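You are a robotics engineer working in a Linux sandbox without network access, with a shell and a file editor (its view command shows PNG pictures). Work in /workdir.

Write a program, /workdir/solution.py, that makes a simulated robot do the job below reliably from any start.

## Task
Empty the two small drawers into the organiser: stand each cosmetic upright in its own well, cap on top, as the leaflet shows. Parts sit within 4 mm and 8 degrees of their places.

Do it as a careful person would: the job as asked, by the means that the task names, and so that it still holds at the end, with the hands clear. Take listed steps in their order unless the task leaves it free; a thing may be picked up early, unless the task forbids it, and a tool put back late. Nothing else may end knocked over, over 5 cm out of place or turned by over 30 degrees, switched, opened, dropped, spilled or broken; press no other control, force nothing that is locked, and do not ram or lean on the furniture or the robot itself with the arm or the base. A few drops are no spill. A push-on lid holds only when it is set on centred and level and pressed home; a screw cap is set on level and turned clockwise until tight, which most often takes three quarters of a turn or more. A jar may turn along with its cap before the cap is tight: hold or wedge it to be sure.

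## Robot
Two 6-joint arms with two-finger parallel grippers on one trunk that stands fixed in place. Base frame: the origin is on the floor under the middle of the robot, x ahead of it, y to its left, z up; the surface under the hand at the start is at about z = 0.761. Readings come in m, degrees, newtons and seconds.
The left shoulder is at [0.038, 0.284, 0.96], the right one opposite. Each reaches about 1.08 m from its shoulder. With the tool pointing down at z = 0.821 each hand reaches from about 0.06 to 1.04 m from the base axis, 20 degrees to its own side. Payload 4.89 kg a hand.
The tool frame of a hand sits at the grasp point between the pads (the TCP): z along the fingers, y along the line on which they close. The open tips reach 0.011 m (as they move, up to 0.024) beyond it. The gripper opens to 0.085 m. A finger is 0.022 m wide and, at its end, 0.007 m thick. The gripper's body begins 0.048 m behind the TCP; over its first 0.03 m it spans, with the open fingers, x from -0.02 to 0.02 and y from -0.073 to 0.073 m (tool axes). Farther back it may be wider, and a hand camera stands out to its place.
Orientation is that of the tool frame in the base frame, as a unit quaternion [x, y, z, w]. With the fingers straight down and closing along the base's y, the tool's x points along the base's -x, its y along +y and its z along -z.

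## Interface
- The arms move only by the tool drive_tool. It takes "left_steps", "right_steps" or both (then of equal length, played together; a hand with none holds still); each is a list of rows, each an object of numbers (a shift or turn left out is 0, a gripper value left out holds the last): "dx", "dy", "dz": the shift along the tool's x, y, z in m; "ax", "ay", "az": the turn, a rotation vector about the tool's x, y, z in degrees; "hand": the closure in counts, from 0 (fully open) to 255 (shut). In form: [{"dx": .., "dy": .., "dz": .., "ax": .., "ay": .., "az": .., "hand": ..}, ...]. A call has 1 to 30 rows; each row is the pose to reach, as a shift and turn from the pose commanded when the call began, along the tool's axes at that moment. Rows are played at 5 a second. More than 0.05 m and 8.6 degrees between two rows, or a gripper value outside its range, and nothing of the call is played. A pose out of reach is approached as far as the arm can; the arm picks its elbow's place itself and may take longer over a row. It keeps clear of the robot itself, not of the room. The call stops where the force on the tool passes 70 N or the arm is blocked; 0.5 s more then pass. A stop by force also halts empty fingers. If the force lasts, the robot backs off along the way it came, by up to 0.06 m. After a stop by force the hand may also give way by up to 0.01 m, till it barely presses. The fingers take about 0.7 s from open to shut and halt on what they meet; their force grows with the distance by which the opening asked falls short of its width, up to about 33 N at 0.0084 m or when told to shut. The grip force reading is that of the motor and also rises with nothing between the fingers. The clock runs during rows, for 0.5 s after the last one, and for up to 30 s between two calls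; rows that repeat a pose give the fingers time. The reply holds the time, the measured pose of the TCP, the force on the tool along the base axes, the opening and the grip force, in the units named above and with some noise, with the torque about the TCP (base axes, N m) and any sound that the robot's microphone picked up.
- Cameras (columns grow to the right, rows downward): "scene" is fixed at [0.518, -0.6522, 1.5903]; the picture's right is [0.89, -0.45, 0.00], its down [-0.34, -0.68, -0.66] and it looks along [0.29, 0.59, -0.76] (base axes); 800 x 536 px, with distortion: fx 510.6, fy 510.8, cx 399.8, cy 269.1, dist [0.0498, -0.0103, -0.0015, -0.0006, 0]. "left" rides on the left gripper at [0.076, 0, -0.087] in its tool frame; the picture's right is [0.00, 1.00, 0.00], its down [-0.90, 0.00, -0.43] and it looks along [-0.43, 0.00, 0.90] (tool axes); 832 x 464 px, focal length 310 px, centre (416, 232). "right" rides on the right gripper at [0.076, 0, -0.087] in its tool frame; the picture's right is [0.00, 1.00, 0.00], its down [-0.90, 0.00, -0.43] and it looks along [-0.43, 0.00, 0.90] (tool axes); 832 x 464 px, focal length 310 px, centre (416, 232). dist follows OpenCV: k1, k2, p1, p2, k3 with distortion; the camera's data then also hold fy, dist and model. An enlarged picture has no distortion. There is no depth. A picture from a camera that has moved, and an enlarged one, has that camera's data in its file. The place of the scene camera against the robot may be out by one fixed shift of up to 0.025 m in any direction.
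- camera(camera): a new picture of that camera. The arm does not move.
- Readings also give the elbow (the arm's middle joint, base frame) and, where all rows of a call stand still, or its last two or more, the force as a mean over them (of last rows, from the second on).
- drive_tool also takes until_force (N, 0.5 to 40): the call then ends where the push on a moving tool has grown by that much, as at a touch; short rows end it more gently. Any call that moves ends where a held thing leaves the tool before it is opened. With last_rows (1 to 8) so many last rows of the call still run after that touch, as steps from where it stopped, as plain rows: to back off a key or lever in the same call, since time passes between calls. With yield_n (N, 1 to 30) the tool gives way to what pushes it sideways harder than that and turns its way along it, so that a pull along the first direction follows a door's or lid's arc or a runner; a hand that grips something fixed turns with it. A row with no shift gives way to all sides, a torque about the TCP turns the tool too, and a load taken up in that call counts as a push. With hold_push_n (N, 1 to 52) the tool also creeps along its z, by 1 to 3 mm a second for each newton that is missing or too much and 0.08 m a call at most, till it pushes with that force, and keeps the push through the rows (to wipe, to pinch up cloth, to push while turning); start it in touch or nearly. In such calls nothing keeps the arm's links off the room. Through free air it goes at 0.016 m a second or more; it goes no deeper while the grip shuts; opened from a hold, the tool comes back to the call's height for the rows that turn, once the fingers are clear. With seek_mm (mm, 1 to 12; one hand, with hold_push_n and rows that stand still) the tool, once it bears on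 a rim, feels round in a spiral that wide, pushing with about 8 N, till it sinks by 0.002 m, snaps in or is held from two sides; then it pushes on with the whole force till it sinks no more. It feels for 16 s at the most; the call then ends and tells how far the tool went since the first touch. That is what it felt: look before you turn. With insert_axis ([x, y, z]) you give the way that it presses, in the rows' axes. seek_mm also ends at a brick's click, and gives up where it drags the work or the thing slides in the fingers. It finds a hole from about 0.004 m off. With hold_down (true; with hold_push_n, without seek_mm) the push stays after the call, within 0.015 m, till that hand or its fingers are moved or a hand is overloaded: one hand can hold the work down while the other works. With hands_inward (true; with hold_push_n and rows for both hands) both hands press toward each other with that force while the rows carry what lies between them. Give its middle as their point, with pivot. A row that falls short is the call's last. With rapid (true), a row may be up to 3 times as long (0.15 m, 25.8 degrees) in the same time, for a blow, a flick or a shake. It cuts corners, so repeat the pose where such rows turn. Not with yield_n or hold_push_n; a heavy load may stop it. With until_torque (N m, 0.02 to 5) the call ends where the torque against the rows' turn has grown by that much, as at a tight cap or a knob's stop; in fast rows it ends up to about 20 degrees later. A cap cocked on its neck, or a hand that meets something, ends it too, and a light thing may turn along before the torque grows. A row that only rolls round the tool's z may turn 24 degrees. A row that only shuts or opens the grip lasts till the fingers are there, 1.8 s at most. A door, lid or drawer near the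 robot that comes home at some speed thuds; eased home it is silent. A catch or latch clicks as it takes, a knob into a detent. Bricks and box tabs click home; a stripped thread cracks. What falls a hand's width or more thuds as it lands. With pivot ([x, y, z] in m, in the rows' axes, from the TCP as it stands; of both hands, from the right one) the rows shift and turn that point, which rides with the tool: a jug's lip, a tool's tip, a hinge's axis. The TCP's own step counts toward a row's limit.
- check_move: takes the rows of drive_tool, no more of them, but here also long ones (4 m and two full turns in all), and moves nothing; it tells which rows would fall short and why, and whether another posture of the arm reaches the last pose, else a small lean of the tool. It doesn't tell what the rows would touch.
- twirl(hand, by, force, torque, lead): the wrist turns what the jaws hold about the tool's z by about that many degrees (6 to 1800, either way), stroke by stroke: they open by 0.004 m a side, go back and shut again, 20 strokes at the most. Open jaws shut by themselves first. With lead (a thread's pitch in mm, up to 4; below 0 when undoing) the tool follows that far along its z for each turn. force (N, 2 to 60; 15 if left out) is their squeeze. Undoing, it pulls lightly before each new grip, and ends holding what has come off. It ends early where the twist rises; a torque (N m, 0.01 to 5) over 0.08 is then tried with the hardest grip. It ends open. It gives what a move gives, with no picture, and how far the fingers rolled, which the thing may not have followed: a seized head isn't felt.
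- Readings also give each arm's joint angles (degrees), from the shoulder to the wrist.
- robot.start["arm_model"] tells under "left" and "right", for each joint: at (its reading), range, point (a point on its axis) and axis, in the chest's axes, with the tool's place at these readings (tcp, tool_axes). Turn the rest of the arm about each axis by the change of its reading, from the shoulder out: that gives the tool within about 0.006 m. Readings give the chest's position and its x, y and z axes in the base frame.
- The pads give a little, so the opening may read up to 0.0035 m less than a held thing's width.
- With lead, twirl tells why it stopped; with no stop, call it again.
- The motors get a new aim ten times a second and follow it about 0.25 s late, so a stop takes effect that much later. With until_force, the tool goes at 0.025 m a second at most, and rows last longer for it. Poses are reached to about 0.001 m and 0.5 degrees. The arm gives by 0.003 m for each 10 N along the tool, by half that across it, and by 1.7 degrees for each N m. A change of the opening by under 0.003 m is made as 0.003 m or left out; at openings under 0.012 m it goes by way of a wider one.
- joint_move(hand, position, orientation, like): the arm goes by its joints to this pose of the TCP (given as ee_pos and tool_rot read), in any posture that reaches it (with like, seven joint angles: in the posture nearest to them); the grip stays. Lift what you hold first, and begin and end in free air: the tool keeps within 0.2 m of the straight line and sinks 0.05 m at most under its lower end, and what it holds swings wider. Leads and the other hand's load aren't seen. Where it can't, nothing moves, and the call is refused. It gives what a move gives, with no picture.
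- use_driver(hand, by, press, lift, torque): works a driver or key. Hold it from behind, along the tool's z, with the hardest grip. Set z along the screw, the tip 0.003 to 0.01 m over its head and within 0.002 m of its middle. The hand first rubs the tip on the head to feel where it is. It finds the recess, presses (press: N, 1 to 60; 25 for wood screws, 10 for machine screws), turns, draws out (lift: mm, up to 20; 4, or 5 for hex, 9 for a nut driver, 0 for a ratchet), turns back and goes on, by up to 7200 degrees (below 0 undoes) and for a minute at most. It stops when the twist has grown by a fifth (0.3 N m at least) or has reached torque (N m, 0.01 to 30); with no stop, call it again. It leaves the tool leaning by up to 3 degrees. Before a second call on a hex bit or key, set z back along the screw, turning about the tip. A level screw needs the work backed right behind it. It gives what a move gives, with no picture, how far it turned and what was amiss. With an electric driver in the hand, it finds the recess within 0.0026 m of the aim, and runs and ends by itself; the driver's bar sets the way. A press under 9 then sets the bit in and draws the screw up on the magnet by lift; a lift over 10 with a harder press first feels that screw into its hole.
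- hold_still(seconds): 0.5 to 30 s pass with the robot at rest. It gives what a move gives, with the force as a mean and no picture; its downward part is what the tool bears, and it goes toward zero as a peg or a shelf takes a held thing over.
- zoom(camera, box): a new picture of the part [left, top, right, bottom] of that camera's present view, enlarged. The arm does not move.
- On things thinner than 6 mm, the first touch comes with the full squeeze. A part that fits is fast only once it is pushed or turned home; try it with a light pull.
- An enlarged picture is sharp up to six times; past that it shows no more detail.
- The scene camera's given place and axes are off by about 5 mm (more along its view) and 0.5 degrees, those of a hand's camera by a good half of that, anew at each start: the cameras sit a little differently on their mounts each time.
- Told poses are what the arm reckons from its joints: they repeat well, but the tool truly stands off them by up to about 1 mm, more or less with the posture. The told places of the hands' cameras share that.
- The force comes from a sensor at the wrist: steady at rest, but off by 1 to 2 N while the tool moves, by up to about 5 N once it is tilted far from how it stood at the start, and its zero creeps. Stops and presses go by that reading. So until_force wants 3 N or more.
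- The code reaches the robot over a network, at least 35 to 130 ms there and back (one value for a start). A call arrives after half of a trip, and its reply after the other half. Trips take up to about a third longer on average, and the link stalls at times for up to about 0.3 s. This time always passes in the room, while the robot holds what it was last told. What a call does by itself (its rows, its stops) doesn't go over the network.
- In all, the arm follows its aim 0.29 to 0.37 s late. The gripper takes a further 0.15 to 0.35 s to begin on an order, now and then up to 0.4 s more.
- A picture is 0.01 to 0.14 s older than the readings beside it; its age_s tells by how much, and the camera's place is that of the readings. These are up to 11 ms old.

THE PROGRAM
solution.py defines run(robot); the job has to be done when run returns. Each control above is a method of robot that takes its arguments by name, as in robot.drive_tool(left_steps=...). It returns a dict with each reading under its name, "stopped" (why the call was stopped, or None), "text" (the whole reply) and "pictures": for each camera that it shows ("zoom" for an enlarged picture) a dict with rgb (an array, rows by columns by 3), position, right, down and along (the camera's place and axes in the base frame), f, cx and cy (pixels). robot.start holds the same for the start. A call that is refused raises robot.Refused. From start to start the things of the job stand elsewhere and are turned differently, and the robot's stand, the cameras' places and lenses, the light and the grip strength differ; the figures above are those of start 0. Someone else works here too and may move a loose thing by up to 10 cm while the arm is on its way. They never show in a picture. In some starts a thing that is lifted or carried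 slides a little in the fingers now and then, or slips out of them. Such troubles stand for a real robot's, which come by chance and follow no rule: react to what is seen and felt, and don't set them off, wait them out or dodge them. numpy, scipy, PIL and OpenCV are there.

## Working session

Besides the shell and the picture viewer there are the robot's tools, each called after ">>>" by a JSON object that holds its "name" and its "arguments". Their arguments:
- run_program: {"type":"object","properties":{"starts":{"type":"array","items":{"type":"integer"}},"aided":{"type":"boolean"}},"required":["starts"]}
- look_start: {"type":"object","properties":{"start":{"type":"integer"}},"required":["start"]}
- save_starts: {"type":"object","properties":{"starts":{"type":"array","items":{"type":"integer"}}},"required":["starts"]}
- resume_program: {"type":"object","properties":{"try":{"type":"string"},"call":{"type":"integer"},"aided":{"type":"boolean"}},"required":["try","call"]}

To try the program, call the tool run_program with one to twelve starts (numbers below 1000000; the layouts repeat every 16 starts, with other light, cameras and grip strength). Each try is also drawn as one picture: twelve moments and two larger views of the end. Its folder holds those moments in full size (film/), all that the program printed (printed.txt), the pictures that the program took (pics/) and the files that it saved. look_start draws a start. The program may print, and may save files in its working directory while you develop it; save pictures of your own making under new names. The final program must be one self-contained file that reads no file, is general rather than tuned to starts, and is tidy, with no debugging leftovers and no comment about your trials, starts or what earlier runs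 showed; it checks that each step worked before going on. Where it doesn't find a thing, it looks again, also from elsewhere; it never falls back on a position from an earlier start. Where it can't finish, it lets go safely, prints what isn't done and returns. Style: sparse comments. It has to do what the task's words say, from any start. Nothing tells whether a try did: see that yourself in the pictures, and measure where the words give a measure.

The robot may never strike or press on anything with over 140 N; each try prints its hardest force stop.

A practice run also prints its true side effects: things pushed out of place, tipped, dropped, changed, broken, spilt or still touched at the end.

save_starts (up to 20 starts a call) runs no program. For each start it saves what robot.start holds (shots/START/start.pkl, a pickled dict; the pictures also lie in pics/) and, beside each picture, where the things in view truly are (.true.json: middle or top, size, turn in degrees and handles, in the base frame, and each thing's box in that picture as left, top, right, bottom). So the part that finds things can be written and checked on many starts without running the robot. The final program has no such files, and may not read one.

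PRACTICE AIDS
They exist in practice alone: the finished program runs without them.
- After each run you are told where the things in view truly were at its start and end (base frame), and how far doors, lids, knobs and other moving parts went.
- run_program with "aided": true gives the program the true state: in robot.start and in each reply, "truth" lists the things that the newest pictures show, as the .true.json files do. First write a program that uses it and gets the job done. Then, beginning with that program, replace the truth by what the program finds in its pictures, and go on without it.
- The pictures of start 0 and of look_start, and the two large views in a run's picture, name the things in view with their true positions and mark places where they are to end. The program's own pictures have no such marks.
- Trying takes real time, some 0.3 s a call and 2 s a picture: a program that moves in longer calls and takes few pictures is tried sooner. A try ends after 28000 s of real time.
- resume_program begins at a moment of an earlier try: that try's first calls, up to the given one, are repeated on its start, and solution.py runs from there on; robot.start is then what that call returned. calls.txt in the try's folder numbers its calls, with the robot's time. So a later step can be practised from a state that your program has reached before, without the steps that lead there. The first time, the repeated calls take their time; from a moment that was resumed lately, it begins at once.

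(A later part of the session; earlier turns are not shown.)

View /workdir/m.png

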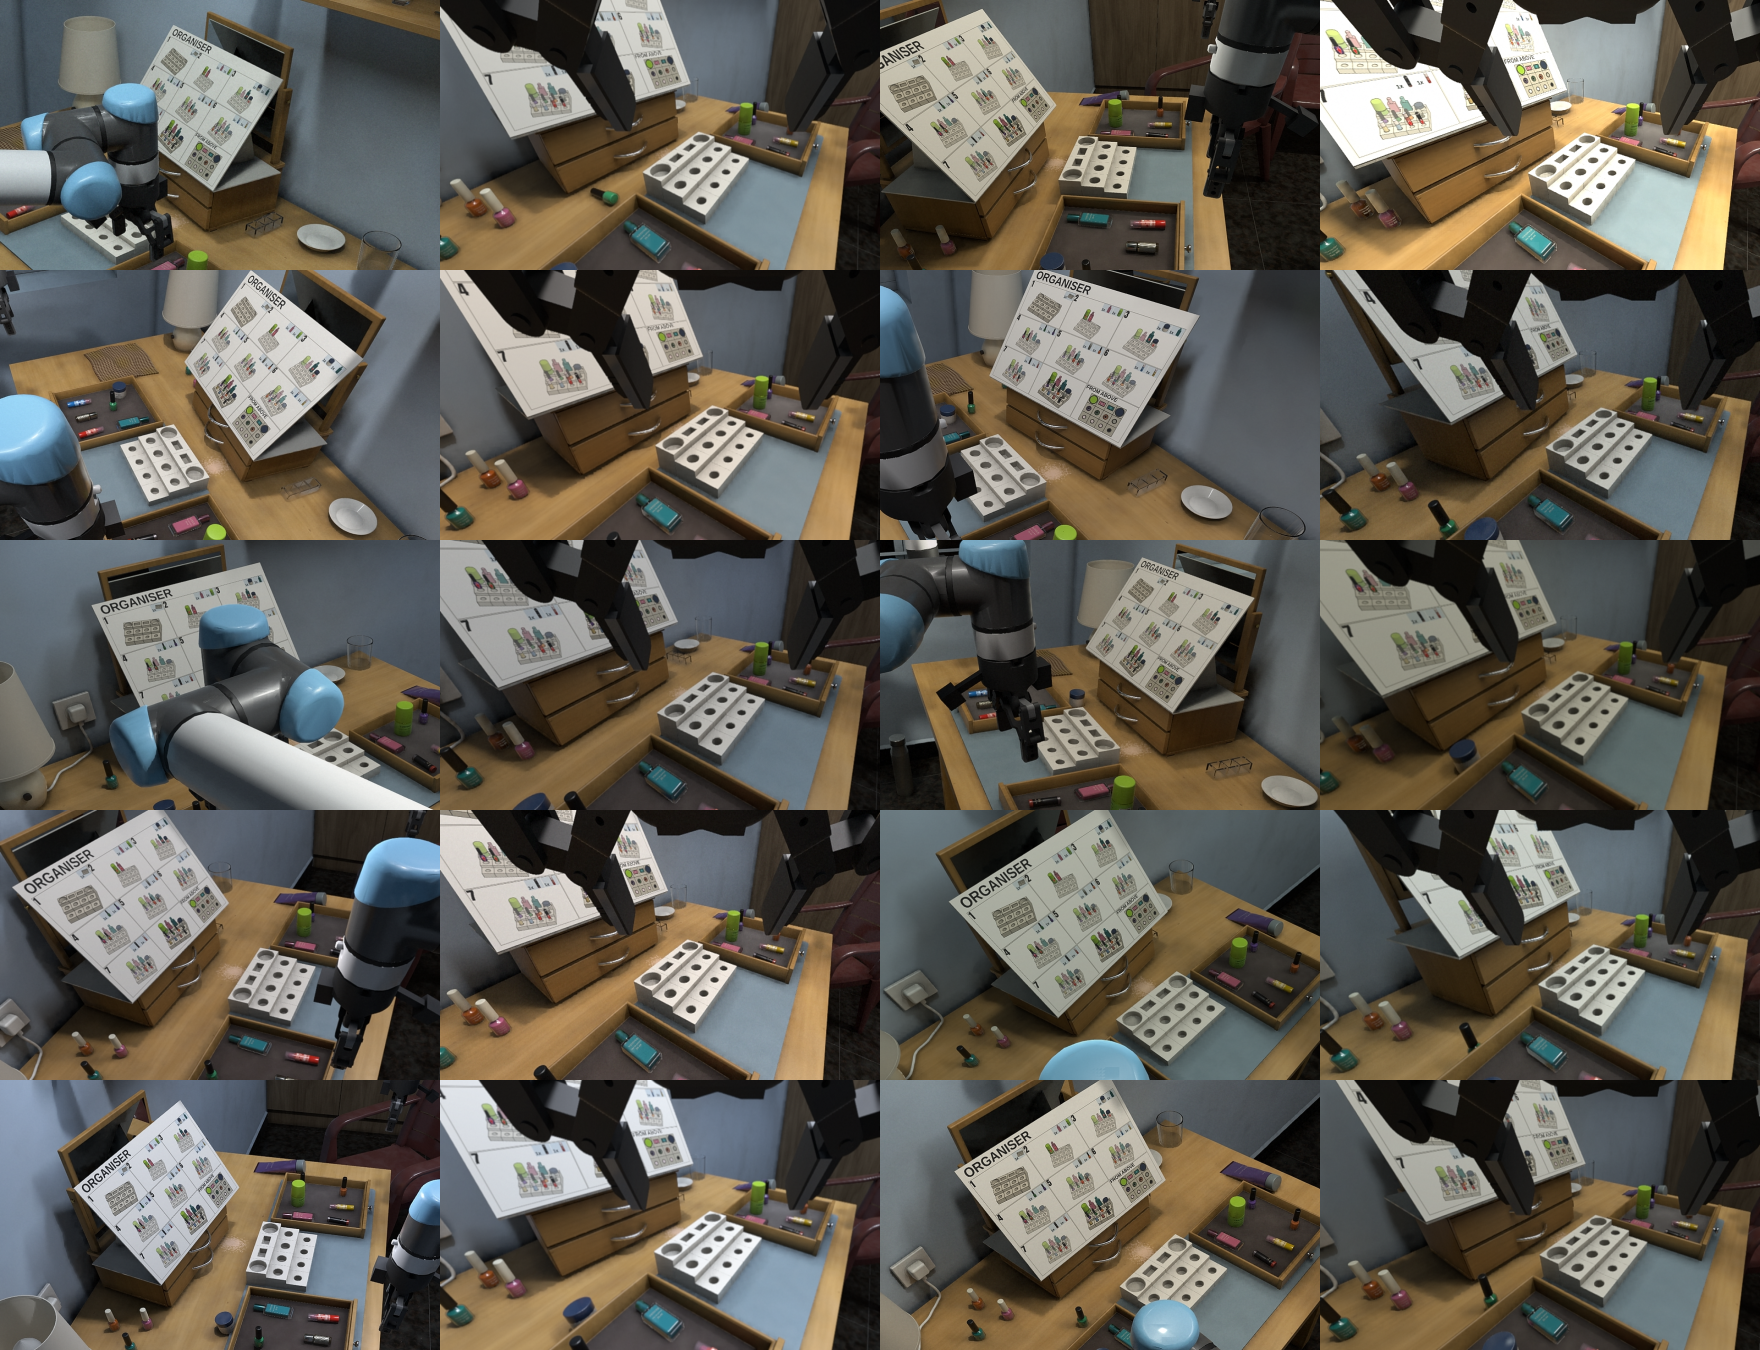

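```bash
cd /workdir && ls -la . src dev runs | head -120 && cat build.sh
```

```text
.:
total 13416
drwxr-xr-x  8 agent agent    4096 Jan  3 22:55 .
drwxr-xr-x 22 root  root     4096 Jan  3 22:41 ..
-rwxr-xr-x  1 agent agent     301 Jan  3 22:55 build.sh
drwxr-xr-x  2 agent agent    4096 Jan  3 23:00 dev
-rw-r--r--  1 agent agent     791 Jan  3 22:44 lst.py
-rw-r--r--  1 agent agent 3663275 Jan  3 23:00 m.png
-rw-r--r--  1 agent agent 2724899 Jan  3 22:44 m0.png
-rw-r--r--  1 agent agent 2035399 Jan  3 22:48 m1.png
-rw-r--r--  1 agent agent 2534779 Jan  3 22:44 m2.png
-rw-r--r--  1 agent agent 2680792 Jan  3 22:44 m3.png
-rw-r--r--  1 agent agent     614 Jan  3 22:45 mont.py
drwxr-xr-x  2 agent agent    4096 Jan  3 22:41 pics
drwxr-xr-x 20 agent agent    4096 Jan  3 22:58 runs
drwxr-xr-x 18 agent agent    4096 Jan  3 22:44 shots
-rw-r--r--  1 agent agent   38546 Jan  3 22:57 solution.py
drwxr-xr-x  2 agent agent    4096 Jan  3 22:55 src
drwxr-xr-x  3 agent agent    4096 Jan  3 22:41 start0

dev:
total 100
drwxr-xr-x 2 agent agent  4096 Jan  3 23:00 .
drwxr-xr-x 8 agent agent  4096 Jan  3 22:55 ..
-rw-r--r-- 1 agent agent  3191 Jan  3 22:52 fitorg.py
-rw-r--r-- 1 agent agent  1182 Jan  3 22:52 fitorg2.py
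-rw-r--r-- 1 agent agent  1187 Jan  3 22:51 g.py
-rw-r--r-- 1 agent agent   601 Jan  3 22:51 g2.py
-rw-r--r-- 1 agent agent  1531 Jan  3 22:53 g3.py
-rw-r--r-- 1 agent agent   934 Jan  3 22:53 g4.py
-rw-r--r-- 1 agent agent  1796 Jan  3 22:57 h_collect.py
-rw-r--r-- 1 agent agent  3818 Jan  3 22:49 kin0.py
-rw-r--r-- 1 agent agent 36748 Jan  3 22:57 lib.py
-rw-r--r-- 1 agent agent  1297 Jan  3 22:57 off.py
-rw-r--r-- 1 agent agent   495 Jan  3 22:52 org3.pkl
-rw-r--r-- 1 agent agent   495 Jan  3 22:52 org3b.pkl
-rw-r--r-- 1 agent agent  1079 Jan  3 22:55 t0.py
-rw-r--r-- 1 agent agent  1174 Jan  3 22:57 t1.py
-rw-r--r-- 1 agent agent   196 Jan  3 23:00 t2.py

runs:
total 80
drwxr-xr-x 20 agent agent 4096 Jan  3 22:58 .
drwxr-xr-x  8 agent agent 4096 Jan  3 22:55 ..
drwxr-xr-x  4 agent agent 4096 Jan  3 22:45 002_start3
drwxr-xr-x  4 agent agent 4096 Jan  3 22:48 003_start3
drwxr-xr-x  4 agent agent 4096 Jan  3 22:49 004_start3
drwxr-xr-x  4 agent agent 4096 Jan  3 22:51 005_start3
drwxr-xr-x  4 agent agent 4096 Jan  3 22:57 006_start2
drwxr-xr-x  4 agent agent 4096 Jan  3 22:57 006_start6
drwxr-xr-x  4 agent agent 4096 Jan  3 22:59 007_start17
drwxr-xr-x  4 agent agent 4096 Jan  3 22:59 007_start19
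drwxr-xr-x  4 agent agent 4096 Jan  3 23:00 007_start20
drwxr-xr-x  4 agent agent 4096 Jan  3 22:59 007_start21
drwxr-xr-x  4 agent agent 4096 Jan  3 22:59 007_start23
drwxr-xr-x  4 agent agent 4096 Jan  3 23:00 007_start24
drwxr-xr-x  4 agent agent 4096 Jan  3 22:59 007_start25
drwxr-xr-x  4 agent agent 4096 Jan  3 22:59 007_start26
drwxr-xr-x  4 agent agent 4096 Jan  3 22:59 007_start27
drwxr-xr-x  4 agent agent 4096 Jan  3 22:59 007_start28
drwxr-xr-x  4 agent agent 4096 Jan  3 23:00 007_start30
drwxr-xr-x  4 agent agent 4096 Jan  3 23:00 007_start31

src:
total 60
drwxr-xr-x 2 agent agent  4096 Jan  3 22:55 .
drwxr-xr-x 8 agent agent  4096 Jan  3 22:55 ..
-rw-r--r-- 1 agent agent   574 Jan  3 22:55 0_head.py
-rw-r--r-- 1 agent agent  4765 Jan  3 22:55 1_geom.py
-rw-r--r-- 1 agent agent   780 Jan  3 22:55 2_items.py
-rw-r--r-- 1 agent agent  7925 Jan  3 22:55 3_arm.py
-rw-r--r-- 1 agent agent  5183 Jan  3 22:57 4_view.py
-rw-r--r-- 1 agent agent 10099 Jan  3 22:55 5_fixtures.py
-rw-r--r-- 1 agent agent  7410 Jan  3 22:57 7_cell.py
#!/bin/bash
cd /workdir
python3 - "$@" <<'P'
import sys,glob
parts=[open(f).read().strip('\n') for f in sorted(glob.glob('src/*.py'))]
open('dev/lib.py','w').write('\n\n\n'.join(parts)+'\n')
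open('solution.py','w').write('\n\n\n'.join(parts+[open(f).read().strip('\n') for f in sys.argv[1:]])+'\n')
P
```

```bash
cd /workdir && cat src/0_head.py src/1_geom.py src/2_items.py src/3_arm.py
```

```text
"""Empty the two drawers into the cosmetics organiser, as the leaflet shows.

Poses are 4x4 matrices in the base frame. A cosmetic's own frame sits in the middle of
its foot with z toward the cap; the organiser's sits under its middle with x to the back.
"""
from collections import namedtuple
from functools import cached_property
from itertools import product

import cv2
import numpy as np
from scipy.optimize import least_squares
from scipy.spatial.transform import Rotation

MM = 0.001
DEG = np.pi / 180
UP = np.array([0.0, 0.0, 1.0])
RANDOM = np.random.default_rng(0)
# ---------------------------------------------------------------- geometry

def dot(a, b):
    return np.einsum("...i,...i->...", a, b)


def norm(v):
    return np.sqrt(dot(v, v))


def unit(v):
    v = np.asarray(v, float)
    return v / (norm(v)[..., None] + 1e-12)


def vectors(*parts):
    return np.stack(np.broadcast_arrays(*parts), -1).astype(float)


def grid(*axes):
    return [a.ravel() for a in np.meshgrid(*axes, indexing="ij")]


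def pose_of(axes, place):
    axes, place = np.asarray(axes), np.asarray(place)
    pose = np.zeros(np.broadcast_shapes(axes.shape[:-2], place.shape[:-1]) + (4, 4))
    pose[..., :3, :3], pose[..., :3, 3], pose[..., 3, 3] = axes, place, 1
    return pose


def turn(rotvec):
    rotvec = np.asarray(rotvec, float)
    axes = Rotation.from_rotvec(rotvec.reshape(-1, 3)).as_matrix()
    return pose_of(axes.reshape(rotvec.shape[:-1] + (3, 3)), np.zeros(3))


def shift(x, y, z):
    return pose_of(np.eye(3), vectors(x, y, z))


def yaw(angle):
    return turn(vectors(0, 0, angle))


def pitch(angle):
    return turn(vectors(0, angle, 0))


def motion(step):
    """The pose made of a shift and a rotation vector, six numbers in all."""
    return pose_of(turn(step[..., 3:])[..., :3, :3], step[..., :3])


def rotvec_of(pose):
    return Rotation.from_matrix(pose[..., :3, :3]).as_rotvec()


def inverse(pose):
    axes = np.swapaxes(pose[..., :3, :3], -1, -2)
    return pose_of(axes, -(axes @ pose[..., :3, 3:])[..., 0])


def origin(pose):
    return pose[..., :3, 3]


def axis(pose):
    return pose[..., :3, 2]


def moved(pose, by):
    return pose_of(pose[..., :3, :3], origin(pose) + by)


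def apply(pose, points):
    return points @ np.swapaxes(pose[..., :3, :3], -1, -2) + pose[..., None, :3, 3]


def lean(pose):
    return np.arccos(np.clip(pose[..., 2, 2], -1, 1))


def heading(vector):
    return np.arctan2(vector[..., 1], vector[..., 0])


# A box whose four upright edges are rounded, up to a cylinder.
Solid = namedtuple("Solid", "pose half rounding")


def block(pose, x, y, z, rounding=0.0):
    spans = np.array([x, y, z], float)
    return Solid(pose @ shift(*spans.mean(1)), np.ptp(spans, axis=1) / 2, rounding)


def clearance(balls, solids, enough=0.03):
    """The least gap, up to enough, between each set of balls (x, y, z, radius) and the solids."""
    flat = balls.reshape(-1, 4)
    gaps = np.full(len(flat), float(enough))
    for solid in solids:
        top = solid.pose[2, 3] + np.abs(solid.pose[2, :3]) @ solid.half
        near = np.flatnonzero(flat[:, 2] - flat[:, 3] < top + enough)
        out = np.abs((flat[near, :3] - origin(solid.pose)) @ solid.pose[:3, :3]) - solid.half
        x, y, z = out[:, 0] + solid.rounding, out[:, 1] + solid.rounding, out[:, 2]
        side = corner_distance(x, y) - solid.rounding
        gaps[near] = np.minimum(gaps[near], corner_distance(side, z) - flat[near, 3])
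    return gaps.reshape(balls.shape[:-1]).min(-1)


def corner_distance(a, b):
    return np.hypot(np.maximum(a, 0), np.maximum(b, 0)) + np.minimum(np.maximum(a, b), 0)


def place_balls(pose, balls):
    centres = apply(pose, balls[..., :3])
    return np.concatenate([centres, np.broadcast_to(balls[..., 3:], centres.shape[:-1] + (1,))], -1)


def hidden(points, eye, solids):
    """Which points have one of the solids between them and the eye."""
    result = np.zeros(points.shape[:-1], bool)
    for solid in solids:
        half = solid.half - np.array([0.12, 0.12, 0]) * solid.rounding
        start = (points - origin(solid.pose)) @ solid.pose[:3, :3]
        ray = (eye - origin(solid.pose)) @ solid.pose[:3, :3] - start + 1e-12
        a, b = (-half - start) / ray, (half - start) / ray
        enter, leave = np.minimum(a, b).max(-1), np.maximum(a, b).min(-1)
        result |= (enter < leave) & (enter > 0) & (enter < 1)
    return result


def optimise(score, start, spread, rounds=12, count=120, about=np.zeros(3)):
    """Cross-entropy search for the best pose near start; spread is per base axis, shift and turn."""
    pivot = origin(start @ shift(*about))

    def posed(steps):
        return moved(motion(steps * spread) @ moved(start, -pivot), pivot)

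    mean, cover = np.zeros(6), np.eye(6)
    weights = np.log(count // 6 + 0.5) - np.log(np.arange(count // 6) + 1)
    weights /= weights.sum()
    for _ in range(rounds):
        steps = mean + RANDOM.standard_normal((count, 6)) @ np.linalg.cholesky(cover).T
        steps[0] = mean
        best = steps[np.argsort(-score(posed(steps)))[:len(weights)]]
        mean, previous = weights @ best, mean
        best = best - (mean + previous) / 2
        cover = 0.35 * cover + 0.65 * (best.T * weights) @ best + 1e-8 * np.eye(6)
    found = posed(mean)
    return found, float(score(found[None])[0])
# ---------------------------------------------------------------- what the things are like

ROUGH_HEIGHT = 0.765
PITCH, TIERS = 0.054, (0.056, 0.041, 0.026)
WELL_DEPTH, WELL_PLAY, CHAMFER = 0.02, 0.001, 0.0012
DRAWER_HALF, WALL = (0.13, 0.12), 0.008
DRAWER_FLOOR, DRAWER_RIM, DRAWER_FRONT = 0.005, 0.033, 0.041
LEAFLET_HALF = (0.15, 0.2)


class Item:
    def __init__(self, name, row, column, half):
        self.name = name
        self.well = np.array([(1 - row) * PITCH, (1.5 - column) * PITCH, TIERS[row] - WELL_DEPTH])
        self.half = np.array(half) * MM
        self.round = half[0] == half[1]


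ITEMS = [Item('x', i // 4, i % 4, h) for i, h in enumerate([(21.8, 21.8), (9, 16), (9, 16), (21.8, 21.8)] + [(12, 12)] * 3 + [(11, 11)] + [(9.3, 9.3)] * 3 + [(9.2, 9.2)])]
# ---------------------------------------------------------------- arms

FULL_OPENING = 0.0853
JOINT_WEIGHTS = np.array([2.5, 2.0, 1.5, 1.0, 1.0, 0.7])


class Trouble(Exception):
    """A step did not work out."""


def tip_reach(opening):
    return np.interp(opening, [0, 0.022, 0.035, 0.052, 0.07, FULL_OPENING],
                     [0.0245, 0.0243, 0.0235, 0.0212, 0.0168, 0.011])


def finger_balls(opening):
    """Both fingers as balls in the tool frame."""
    # Across, out from the pad's face, back from the tip and radius, in mm.
    finger = [(x, y, 1, 1) for x in (-10, 10) for y in (1, 6)]
    finger += [(0, 3.5, 4, 3.5)] + [(x, 3, z, 3.5) for x in (-8, 8) for z in (4, 11, 18, 26, 34)]
    finger += [(x, 6.5, z, 7) for x in (-5, 5) for z in (12, 20, 28, 36)]
    finger += [(x, y, z, 8) for x in (-11, 0, 11) for y, z in ((8, 44), (16, 47), (24, 50))]
    balls = np.array(finger) * MM
    balls[:, 1] += opening / 2
    balls[:, 2] = tip_reach(opening) - balls[:, 2]
    knuckle = np.array([0, balls[-1, 1], balls[-1, 2], 0.011])
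    elbow = np.array([0, 0.042 + 0.1 * opening, -0.055 - 0.35 * opening, 0.013])
    links = [ball + [x, 0, 0, 0] for ball in np.linspace(knuckle, elbow, 4)[1:] for x in (-0.008, 0.008)]
    balls = np.vstack([balls, links])
    return np.vstack([balls, balls * [1, -1, 1, 1]])


# The gripper's body, its camera and the box opposite, as balls in the tool frame.
BODY_BALLS = MM * np.array(
    [(x, y, -59, 11.5) for x in (-10, 0, 10) for y in (-24, -12, 0, 12, 24)]
    + [(0, y, -84, 29) for y in (-16, 16)] + [(0, 0, z, 41) for z in (-110, -135, -160)]
    + [(83, 0, -100, 23), (55, 0, -112, 15)]
    + [(-45, y, z, 20) for y in (-10, 10) for z in (-95, -122)])


class Arm:
    """One arm, kept in the elbow-up posture in which it starts."""

    def __init__(self, robot, side):
        self.robot, self.side = robot, side
        self.inward = 1 if side == "right" else -1
        self.mirror = np.array([1, self.inward, 1])
        model = robot.start["arm_model"][side]
        point, hinge = np.array(model["point"]), np.array(model["axis"])
        self.base = point[0] + robot.start["chest position"]
        self.upper = norm(np.cross(point[3] - point[1], hinge[1]))
        self.fore = norm(np.cross(point[4] - point[3], hinge[1]))
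        self.offset = abs((point[5] - point[0]) @ hinge[1])
        self.wrist = abs((point[6] - point[5]) @ hinge[5])
        self.hand = abs((model["tcp"] - point[5]) @ hinge[6])
        self.limits = (np.delete(model["range"], 2, 0) + [5, -5]) * DEG
        self.limits[4] = 20 * DEG, 160 * DEG
        self.read(robot.start)
        self.asked = self.opening

    def read(self, reply):
        axes = Rotation.from_quat(reply[f"{self.side}_tool_rot"]).as_matrix()
        self.pose = pose_of(axes, reply[f"{self.side}_ee_pos"])
        self.opening = reply[f"{self.side}_width"]
        self.force = np.array(reply[f"{self.side}_ft_force"])

    def joints(self, pose):
        z, x = axis(pose) * self.mirror, pose[..., :3, 0] * self.mirror
        centre = (origin(pose) - self.base) * self.mirror - self.hand * z
        pan = heading(centre) - np.arcsin(np.minimum(1, self.offset / norm(centre[..., :2])))
        out = vectors(np.cos(pan), np.sin(pan), 0)
        across = np.cross(UP, out)
        link = unit(np.cross(z, across))
        end = centre - self.wrist * link
        r, h = dot(end, out), end[..., 2]
        bend = (r * r + h * h - self.upper ** 2 - self.fore ** 2) / (2 * self.upper * self.fore)
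        elbow = np.arccos(np.clip(bend, -1, 1))
        lift = np.arctan2(r, h) - np.arctan2(self.fore * np.sin(elbow), self.upper + self.fore * np.cos(elbow))
        nod = lift + elbow - np.arctan2(-link[..., 2], dot(link, out))
        swing = np.arccos(np.clip(dot(z, across), -1, 1))
        roll = np.arctan2(dot(np.cross(x, link), z), -dot(link, x))
        return vectors(pan, lift, elbow, nod, swing, roll)

    def skeleton(self, joints):
        """The tool's pose, and the points at which the arm bends."""
        pan, lift, elbow, nod, swing, roll = np.moveaxis(joints, -1, 0)[..., None]
        out = vectors(np.cos(pan[..., 0]), np.sin(pan[..., 0]), 0)
        across = np.cross(UP, out)

        def ray(angle):
            return np.sin(angle) * out + np.cos(angle) * UP

        link = ray(lift + elbow - nod + np.pi / 2)
        z = np.cos(swing) * across - np.sin(swing) * ray(lift + elbow - nod)
        x = -np.cos(roll) * link - np.sin(roll) * np.cross(z, link)
        bones = [self.upper * ray(lift), self.fore * ray(lift + elbow), self.offset * across,
                 self.wrist * link, self.hand * z]
        points = self.base + np.cumsum(bones, 0) * self.mirror
        x, z = x * self.mirror, z * self.mirror
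        return pose_of(np.stack([x, np.cross(z, x), z], -1), points[-1]), points

    def slack(self, pose):
        """How far the joints stay from their limits; below zero the pose is out of reach."""
        joints = self.joints(pose)
        return np.minimum(joints - self.limits[:, 0], self.limits[:, 1] - joints).min(-1)

    def link_balls(self, pose):
        points = self.skeleton(self.joints(pose))[1]
        shares = (np.linspace(0, 1, 11), (-0.15, 0.3, 0.6), (-0.25, 0.2, 0.6), (-0.1, 0.05, 0.2))
        centres = np.stack([a + (b - a) * share for a, b, along in zip(points, points[1:], shares)
                            for share in along], -2)
        return np.concatenate([centres, np.full(centres.shape[:-1] + (1,), 0.05)], -1)

    def balls(self, pose, opening):
        hand = place_balls(pose, np.vstack([finger_balls(opening), BODY_BALLS]))
        return np.concatenate([hand, self.link_balls(pose)], -2)

    def solids(self):
        balls = np.vstack([self.link_balls(self.pose), place_balls(self.pose, BODY_BALLS[-6:])])
        around = [Solid(shift(*ball[:3]), np.full(3, ball[3] + 0.015), ball[3]) for ball in balls]
        return around + [block(self.pose, (-0.055, 0.055), (-0.09, 0.09), (-0.19, 0.04))]

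    def sweep(self, start, goal):
        """Poses, a row apart, along which the joints go evenly from start to goal."""
        a, b = self.joints(start), self.joints(goal)
        count = 1
        while True:
            poses = self.skeleton(np.linspace(a, b, count + 1))[0]
            steps = inverse(poses[:-1]) @ poses[1:]
            excess = max(norm(origin(steps)).max() / 0.03, norm(rotvec_of(steps)).max() / (7 * DEG))
            if excess <= 1:
                return np.concatenate([poses[1:-1], goal[None]])
            count = max(count + 1, int(count * excess))

    def line(self, goal, step=0.015, start=None):
        start = self.pose if start is None else start
        change = inverse(start) @ goal
        whole = np.r_[origin(change), rotvec_of(change)]
        count = int(max(norm(whole[:3]) / step, norm(whole[3:]) / (4 * DEG))) + 1
        return start @ motion(np.linspace(0, 1, count + 1)[1:, None] * whole)

    def drive(self, poses, opening=None, **options):
        """Play the poses and settle at the last one. Returns why the arm stopped early, if it did."""
        poses = np.concatenate([poses, poses[-1:]])
        grip = {}
        if opening is not None:
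            self.asked = opening
            grip = {"hand": int(np.clip(round(255 * (1 - opening / FULL_OPENING)), 0, 255))}
        for part in np.array_split(poses, -(-len(poses) // 30)):
            steps = inverse(self.pose) @ part
            numbers = np.hstack([origin(steps), rotvec_of(steps) / DEG]).tolist()
            rows = [dict(zip(("dx", "dy", "dz", "ax", "ay", "az"), row), **grip) for row in numbers]
            reply = self.robot.drive_tool(**{f"{self.side}_steps": rows}, **options)
            self.read(reply)
            if reply["stopped"]:
                return reply["stopped"]
        return None

    def set_opening(self, opening):
        self.drive(np.array([self.pose] * 2), opening)
```

```bash
cd /workdir && cat src/4_view.py src/5_fixtures.py
```

```text
# ---------------------------------------------------------------- pictures

def blurred(image, sigma):
    return cv2.GaussianBlur(image, (0, 0), sigma)


def sample(image, pixels):
    spots = np.asarray(pixels, np.float32).reshape(-1, pixels.shape[-2], 2)
    values = [cv2.remap(image, spots[i:i + 30000], None, cv2.INTER_LINEAR, borderMode=cv2.BORDER_REPLICATE)
              for i in range(0, len(spots), 30000)]
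    return np.concatenate(values).reshape(pixels.shape[:-1] + image.shape[2:])


def told_pose(picture):
    axes = np.stack([picture["right"], picture["down"], picture["along"]], 1)
    return pose_of(Rotation.from_matrix(axes).as_matrix(), picture["position"])


class Camera:
    def __init__(self, robot, name, arm=None):
        self.robot, self.name, self.arm = robot, name, arm
        self.first = robot.start["pictures"][name]
        self.seat = told_pose(self.first) if arm is None else inverse(arm.pose) @ told_pose(self.first)
        self.mount_error = np.zeros(6)
        self.mount_doubt = np.repeat([0.003, 0.3 * DEG] if arm else [0.012, 0.5 * DEG], 3) * [1, 1, 2, 1, 1, 1]
        self.white = np.ones(3, np.float32)

    def pose(self):
        return (self.arm.pose @ self.seat if self.arm else self.seat) @ motion(self.mount_error)

    def sees(self, points, balls):
        """The share of the points that no ball hides."""
        eye = origin(self.pose())
        ahead = unit(points - eye) @ (balls[:, :3] - eye).T
        aside = norm(balls[:, :3] - eye) ** 2 - ahead ** 2
        blocked = (aside < balls[:, 3] ** 2) & (ahead > balls[:, 3]) & (ahead < norm(points - eye)[:, None])
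        return 1 - blocked.any(1).mean()

    def box(self, points):
        """The part of the camera's view that holds the points, or None if they are out of it."""
        size = np.array(self.first["rgb"].shape[1::-1], float)
        local = apply(inverse(self.pose()), points)
        flat = np.clip(local[:, :2] / np.maximum(local[:, 2:], 0.01), -3, 3)
        flat *= 1 + self.first.get("dist", [0])[0] * dot(flat, flat)[:, None]
        pixels = flat * self.first["f"] + [self.first["cx"], self.first["cy"]]
        low, high = np.maximum(pixels.min(0), 0), np.minimum(pixels.max(0), size)
        if (high - low < 8).any():
            return None
        half = size / 2 * np.clip(((high - low) / size).max(), 1 / 6, 1)
        middle = np.clip((low + high) / 2, half, size - half)
        return np.clip(np.r_[middle - half, middle + half].round(), 0, np.tile(size, 2)).astype(int).tolist()


class View:
    """One picture, with the balls of the robot that may stand in front of things."""

    def __init__(self, camera, picture, balls):
        self.camera, self.rgb, self.balls = camera, np.asarray(picture["rgb"]), balls
        self.told = told_pose(picture)
        self.focal = np.array([picture["f"], picture.get("fy", picture["f"])])
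        self.centre = np.array([picture["cx"], picture["cy"]]) - 0.5
        self.size = np.array(self.rgb.shape[1::-1])
        self.mount()

    def mount(self):
        self.pose = self.told @ motion(self.camera.mount_error)

    @property
    def eye(self):
        return origin(self.pose)

    def project(self, points, pose=None):
        pose = self.pose if pose is None else pose
        local = (points - origin(pose)) @ pose[:3, :3]
        return self.centre + self.focal * local[..., :2] / np.maximum(local[..., 2:], 0.005)

    def ray(self, pixel):
        return unit(self.pose[:3, :3] @ np.r_[(pixel - self.centre) / self.focal, 1])

    def scale(self, point):
        """Pixels to the metre at that point."""
        return self.focal[0] / max((point - self.eye) @ axis(self.pose), 0.05)

    def across(self, points, tangents):
        """Where edges through the points appear, and their normals in the picture."""
        pixels = self.project(points)
        along = unit(self.project(points + 1e-4 * tangents) - pixels)
        return pixels, vectors(along[..., 1], -along[..., 0])

    def free(self, point):
        """A mask of the pixels in which the robot hides nothing as far away as the point."""
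        mask = np.ones(self.rgb.shape[:2], np.uint8)
        local = apply(inverse(self.pose), self.balls[:, :3])
        before = (local[:, 2] > self.balls[:, 3]) & (norm(local) - self.balls[:, 3] < norm(point - self.eye))
        angles = np.linspace(0, 2 * np.pi, 12, endpoint=False)[:, None]
        for ball in self.balls[before]:
            sight = unit(ball[:3] - self.eye)
            side = unit(np.cross(sight, self.pose[:3, 1]))
            rim = np.cos(angles) * side + np.sin(angles) * np.cross(sight, side)
            outline = self.project(ball[:3] + (ball[3] + 0.0015) * rim)
            cv2.fillConvexPoly(mask, np.clip(outline, -9999, 9999).astype(np.int32), 0)
        mask[:2] = mask[-2:] = mask[:, :2] = mask[:, -2:] = 0
        return mask.astype(np.float32)

    @cached_property
    def logs(self):
        return np.log(blurred(self.rgb.astype(np.float32), 0.8) + 12)

    @cached_property
    def whiteness(self):
        return self.logs.min(2)

    @cached_property
    def woodness(self):
        return self.logs[..., 0] - self.logs[..., 2]
# ---------------------------------------------------------------- organiser, drawers and leaflet

# Points on edges, the way across each toward its darker side, and the way along it.
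Edges = namedtuple("Edges", "points outward along")


def rectangle(half_x, half_y, count):
    share = (np.arange(count) + 0.5) / count * 2 - 1
    points = [vectors(s * half_x, share * half_y, 0) for s in (1, -1)]
    points += [vectors(share * half_x, s * half_y, 0) for s in (1, -1)]
    outward = np.repeat([[1.0, 0, 0], [-1, 0, 0], [0, 1, 0], [0, -1, 0]], count, 0)
    return np.vstack(points), outward


def circle(radius, count):
    angles = (np.arange(count) + 0.5) * 2 * np.pi / count
    outward = vectors(np.cos(angles), np.sin(angles), 0)
    return radius * outward, outward


def edges_of(points, outward):
    return Edges(points, outward, np.cross(outward, UP))


def organiser_edges():
    """The rims of the wells, then the outline of the tiers, and how many of them are rims."""
    points, outward = [], []
    for item in ITEMS:
        half = item.half + WELL_PLAY + CHAMFER
        rim, normals = circle(half[0], 16) if item.round else rectangle(*half, 4)
        points.append(rim + item.well + WELL_DEPTH * UP)
        outward.append(-normals)
    rims = sum(map(len, points))
    outline, normals = rectangle(1.5 * PITCH, 2 * PITCH, 24)
    outline[:, 2] = np.take(TIERS, np.clip((1.5 - outline[:, 0] / PITCH).astype(int), 0, 2))
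    return edges_of(np.vstack(points + [outline]), np.vstack(outward + [normals])), rims


def organiser_solids(pose):
    return [block(pose, ((0.5 - row) * PITCH, (1.5 - row) * PITCH), (-2 * PITCH, 2 * PITCH), (0, top))
            for row, top in enumerate(TIERS)]


def drawer_walls(pose):
    x, y = DRAWER_HALF
    height = (-DRAWER_FLOOR, DRAWER_RIM)
    return [block(pose, (x, x + WALL), (-y - WALL, y + WALL), height),
            block(pose, (-x, x), (y, y + WALL), height),
            block(pose, (-x, x), (-y - WALL, -y), height),
            block(pose, (-x - 0.012, -x), (-y - 0.01, y + 0.01), (-DRAWER_FLOOR, DRAWER_FRONT)),
            block(pose, (-x - 0.03, -x - 0.012), (-0.01, 0.01), (0.008, 0.03))]


def drawer_edges(pose, eye):
    """Where the lining ends, as seen from the eye: at a far wall's foot or a near wall's rim."""
    points, outward = rectangle(*DRAWER_HALF, 16)
    near = dot(apply(inverse(pose), eye[None]) - points, outward) > 0
    points[:, 2] = near * np.where(outward[:, 0] < 0, DRAWER_FRONT, DRAWER_RIM)
    return edges_of(points, -outward)


def contrast_score(views, channel, edges_in, reach, near):
    """A score for poses: how surely the channel falls across the edges, within reach of them."""
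    prepared = [(view, blurred(getattr(view, channel), max(0.5, 0.5 * reach * view.scale(near))),
                 view.free(near), edges_in(view)) for view in views]

    def score(poses):
        total = seen = whole = 0
        for view, image, free, edges in prepared:
            inner = view.project(apply(poses, edges.points - reach * edges.outward))
            outer = view.project(apply(poses, edges.points + reach * edges.outward))
            weight = sample(free, inner) * sample(free, outer)
            total = total + (weight * np.tanh((sample(image, inner) - sample(image, outer)) / 0.35)).sum(-1)
            seen, whole = seen + weight.sum(-1), whole + len(edges.points)
        return total / (0.8 * seen + 0.2 * whole)

    return score


def align(views, channel, edges_in, guesses, spread, reaches):
    """The best of the guesses, refined from coarse to fine, and its score."""
    near = origin(guesses).mean(0)
    scores = [contrast_score(views, channel, edges_in, reach, near) for reach in reaches]
    rating = np.concatenate([scores[0](part) for part in np.array_split(guesses, len(guesses) // 2000 + 1)])
    results = []
    for _ in range(3):
        pose = guesses[rating.argmax()]
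        rating[norm(origin(guesses) - origin(pose)) < 0.03] = -np.inf
        for score, reach in zip(scores, reaches):
            pose, value = optimise(score, pose, np.array(spread) * reach / reaches[0], rounds=10, count=90)
        results.append((pose, value))
    return max(results, key=lambda result: result[1])


def guess_organiser(views):
    edges, rims = organiser_edges()
    outline = Edges(*(part[rims + 1::3] for part in edges))
    x, y, angle = grid(np.arange(0.6, 1.1, 0.015), np.arange(-0.5, 0.5, 0.015), np.arange(-30, 31, 10) * DEG)
    return align(views, "whiteness", lambda view: outline, shift(x, y, ROUGH_HEIGHT) @ yaw(angle),
                 [0.01, 0.01, 0, 0, 0, 5 * DEG], (0.014, 0.008))[0]


def find_drawer(views, organiser, side):
    x, y, angle = grid(np.arange(-0.25, 0.15, 0.015), side * np.arange(0.23, 0.45, 0.015),
                       np.arange(-24, 25, 8) * DEG)
    guesses = organiser @ shift(x, y, DRAWER_FLOOR) @ yaw(angle)
    spread = [0.01, 0.01, 0, 0, 0, 4 * DEG]
    rough = align(views, "woodness", lambda view: drawer_edges(guesses[len(guesses) // 2], view.eye),
                  guesses, spread, (0.012, 0.006))[0]
    return align(views, "woodness", lambda view: drawer_edges(rough, view.eye),
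                 rough[None], spread, (0.008, 0.004, 0.002))


def find_leaflet(views, organiser):
    edges = edges_of(*rectangle(*LEAFLET_HALF, 10))
    x, y, z, angle, slope = RANDOM.uniform([0.15, -0.2, 0.15, -25 * DEG, 45 * DEG],
                                           [0.40, 0.2, 0.35, 25 * DEG, 75 * DEG], (20000, 5)).T
    guesses = organiser @ shift(x, y, z) @ yaw(angle) @ pitch(-slope)
    return align(views, "whiteness", lambda view: edges, guesses,
                 [0.02, 0.02, 0.02, 3 * DEG, 6 * DEG, 6 * DEG], (0.025, 0.012, 0.006, 0.003))


def match_organiser(view, camera_pose, organiser, reach, solids):
    """Pair the organiser's edges with those in the picture, within reach pixels."""
    edges, rims = organiser_edges()
    points = apply(organiser, edges.points)
    pixels = view.project(points, camera_pose)
    normals = view.across(points, edges.along @ organiser[:3, :3].T)[1]
    # A chamfer shows as two edges close together.
    lower = view.project(apply(organiser, edges.points + CHAMFER * (edges.outward - UP)), camera_pose)
    gap = np.maximum(dot(lower - pixels, normals), 0) * (np.arange(len(points)) < rims)
    offsets = np.arange(-reach, reach + 0.01, 0.2)

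    def fall(at):
        before, after = (sample(view.whiteness, pixels[:, None] + (at + s)[..., None] * normals[:, None])
                         for s in (-0.7, 0.7))
        return np.sqrt(np.maximum(np.exp(before) - np.exp(after), 0))

    strength = fall(offsets[None]) + fall(offsets + gap[:, None])
    best = strength.argmax(1)
    visible = (sample(view.free(origin(organiser)), pixels) > 0.9) & ~hidden(points, view.eye, solids)
    good = visible & (strength.max(1) > 3) & (best > 0) & (best < len(offsets) - 1)
    found = pixels + offsets[best, None] * normals
    return edges.points[good], found[good], normals[good], int(visible.sum())


def misfit(view, camera_pose, organiser, match):
    points, found, normals, _ = match
    return dot(view.project(apply(organiser, points), camera_pose) - found, normals)


def register(view, organiser, doubt, solids=()):
    """Fit the organiser to one picture, given the doubt in its pose.

    Returns the pose that it seems to have, the matched edges and the share of edges that agree.
    """
    scale = view.scale(origin(organiser))
    step = np.zeros(6)
    for reach in np.geomspace(max(3 * MM * scale, 4), 2.5, 4):
        match = match_organiser(view, view.pose, organiser @ motion(step * doubt), reach, solids)

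        def residuals(s):
            return np.r_[misfit(view, view.pose, organiser @ motion(s * doubt), match), s]

        step = least_squares(residuals, step, loss="cauchy", f_scale=reach / 3, max_nfev=15).x
    pose = organiser @ motion(step * doubt)
    agreeing = (np.abs(misfit(view, view.pose, pose, match)) < max(0.8, 0.4 * MM * scale)).sum()
    return pose, match, agreeing / max(match[3], 30)


def acquire(view, guess, solids=()):
    """Register the organiser in a picture from a guess that may be centimetres out."""
    edges = Edges(*(part[::2] for part in organiser_edges()[0]))
    span = np.arange(-0.04, 0.041, 0.005)
    x, y, angle = grid(span, span, np.arange(-9, 10, 3) * DEG)
    pose = align([view], "whiteness", lambda _: edges, guess @ shift(x, y, 0) @ yaw(angle),
                 [0.005, 0.005, 0.005, 0, 0, 2 * DEG], (0.005, 0.003))[0]
    return register(view, pose, np.repeat([0.01, 1 * DEG], 3), solids)


def calibrate(matches, organiser):
    """Solve for the organiser's pose and for how each camera sits on its mount."""
    cameras = list(dict.fromkeys(view.camera for view, _ in matches))

    def unpack(numbers):
        errors = {c: numbers[4 + 6 * i:10 + 6 * i] * c.mount_doubt for i, c in enumerate(cameras)}
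        return organiser @ shift(*numbers[:3] * MM) @ yaw(numbers[3] * DEG), errors

    def residuals(numbers):
        pose, errors = unpack(numbers)
        return np.concatenate([misfit(view, view.told @ motion(errors[view.camera]), pose, match)
                               for view, match in matches] + [numbers[4:] * 0.2] * 25)

    fit = least_squares(residuals, np.zeros(4 + 6 * len(cameras)), loss="soft_l1", f_scale=0.5)
    pose, errors = unpack(fit.x)
    for camera, error in errors.items():
        camera.mount_error = error
    for view, _ in matches:
        view.mount()
    return pose


def balance(view, organiser):
    """Take the camera's white from the organiser's top."""
    row, y = grid(np.arange(3), np.array([-1.1, -0.9, -0.1, 0.1, 0.9, 1.1]) * PITCH)
    points = np.vstack([vectors((1 - row + x) * PITCH, y, np.take(TIERS, row)) for x in (-0.4, 0.4)])
    pixels = view.project(apply(organiser, points))
    colours = sample(blurred(view.rgb.astype(np.float32), 2), pixels)
    usable = (colours.max(1) < 245) & (colours.min(1) > 70) & (sample(view.free(origin(organiser)), pixels) > 0.9)
    return colours[usable] / colours[usable].mean(1, keepdims=True)
```

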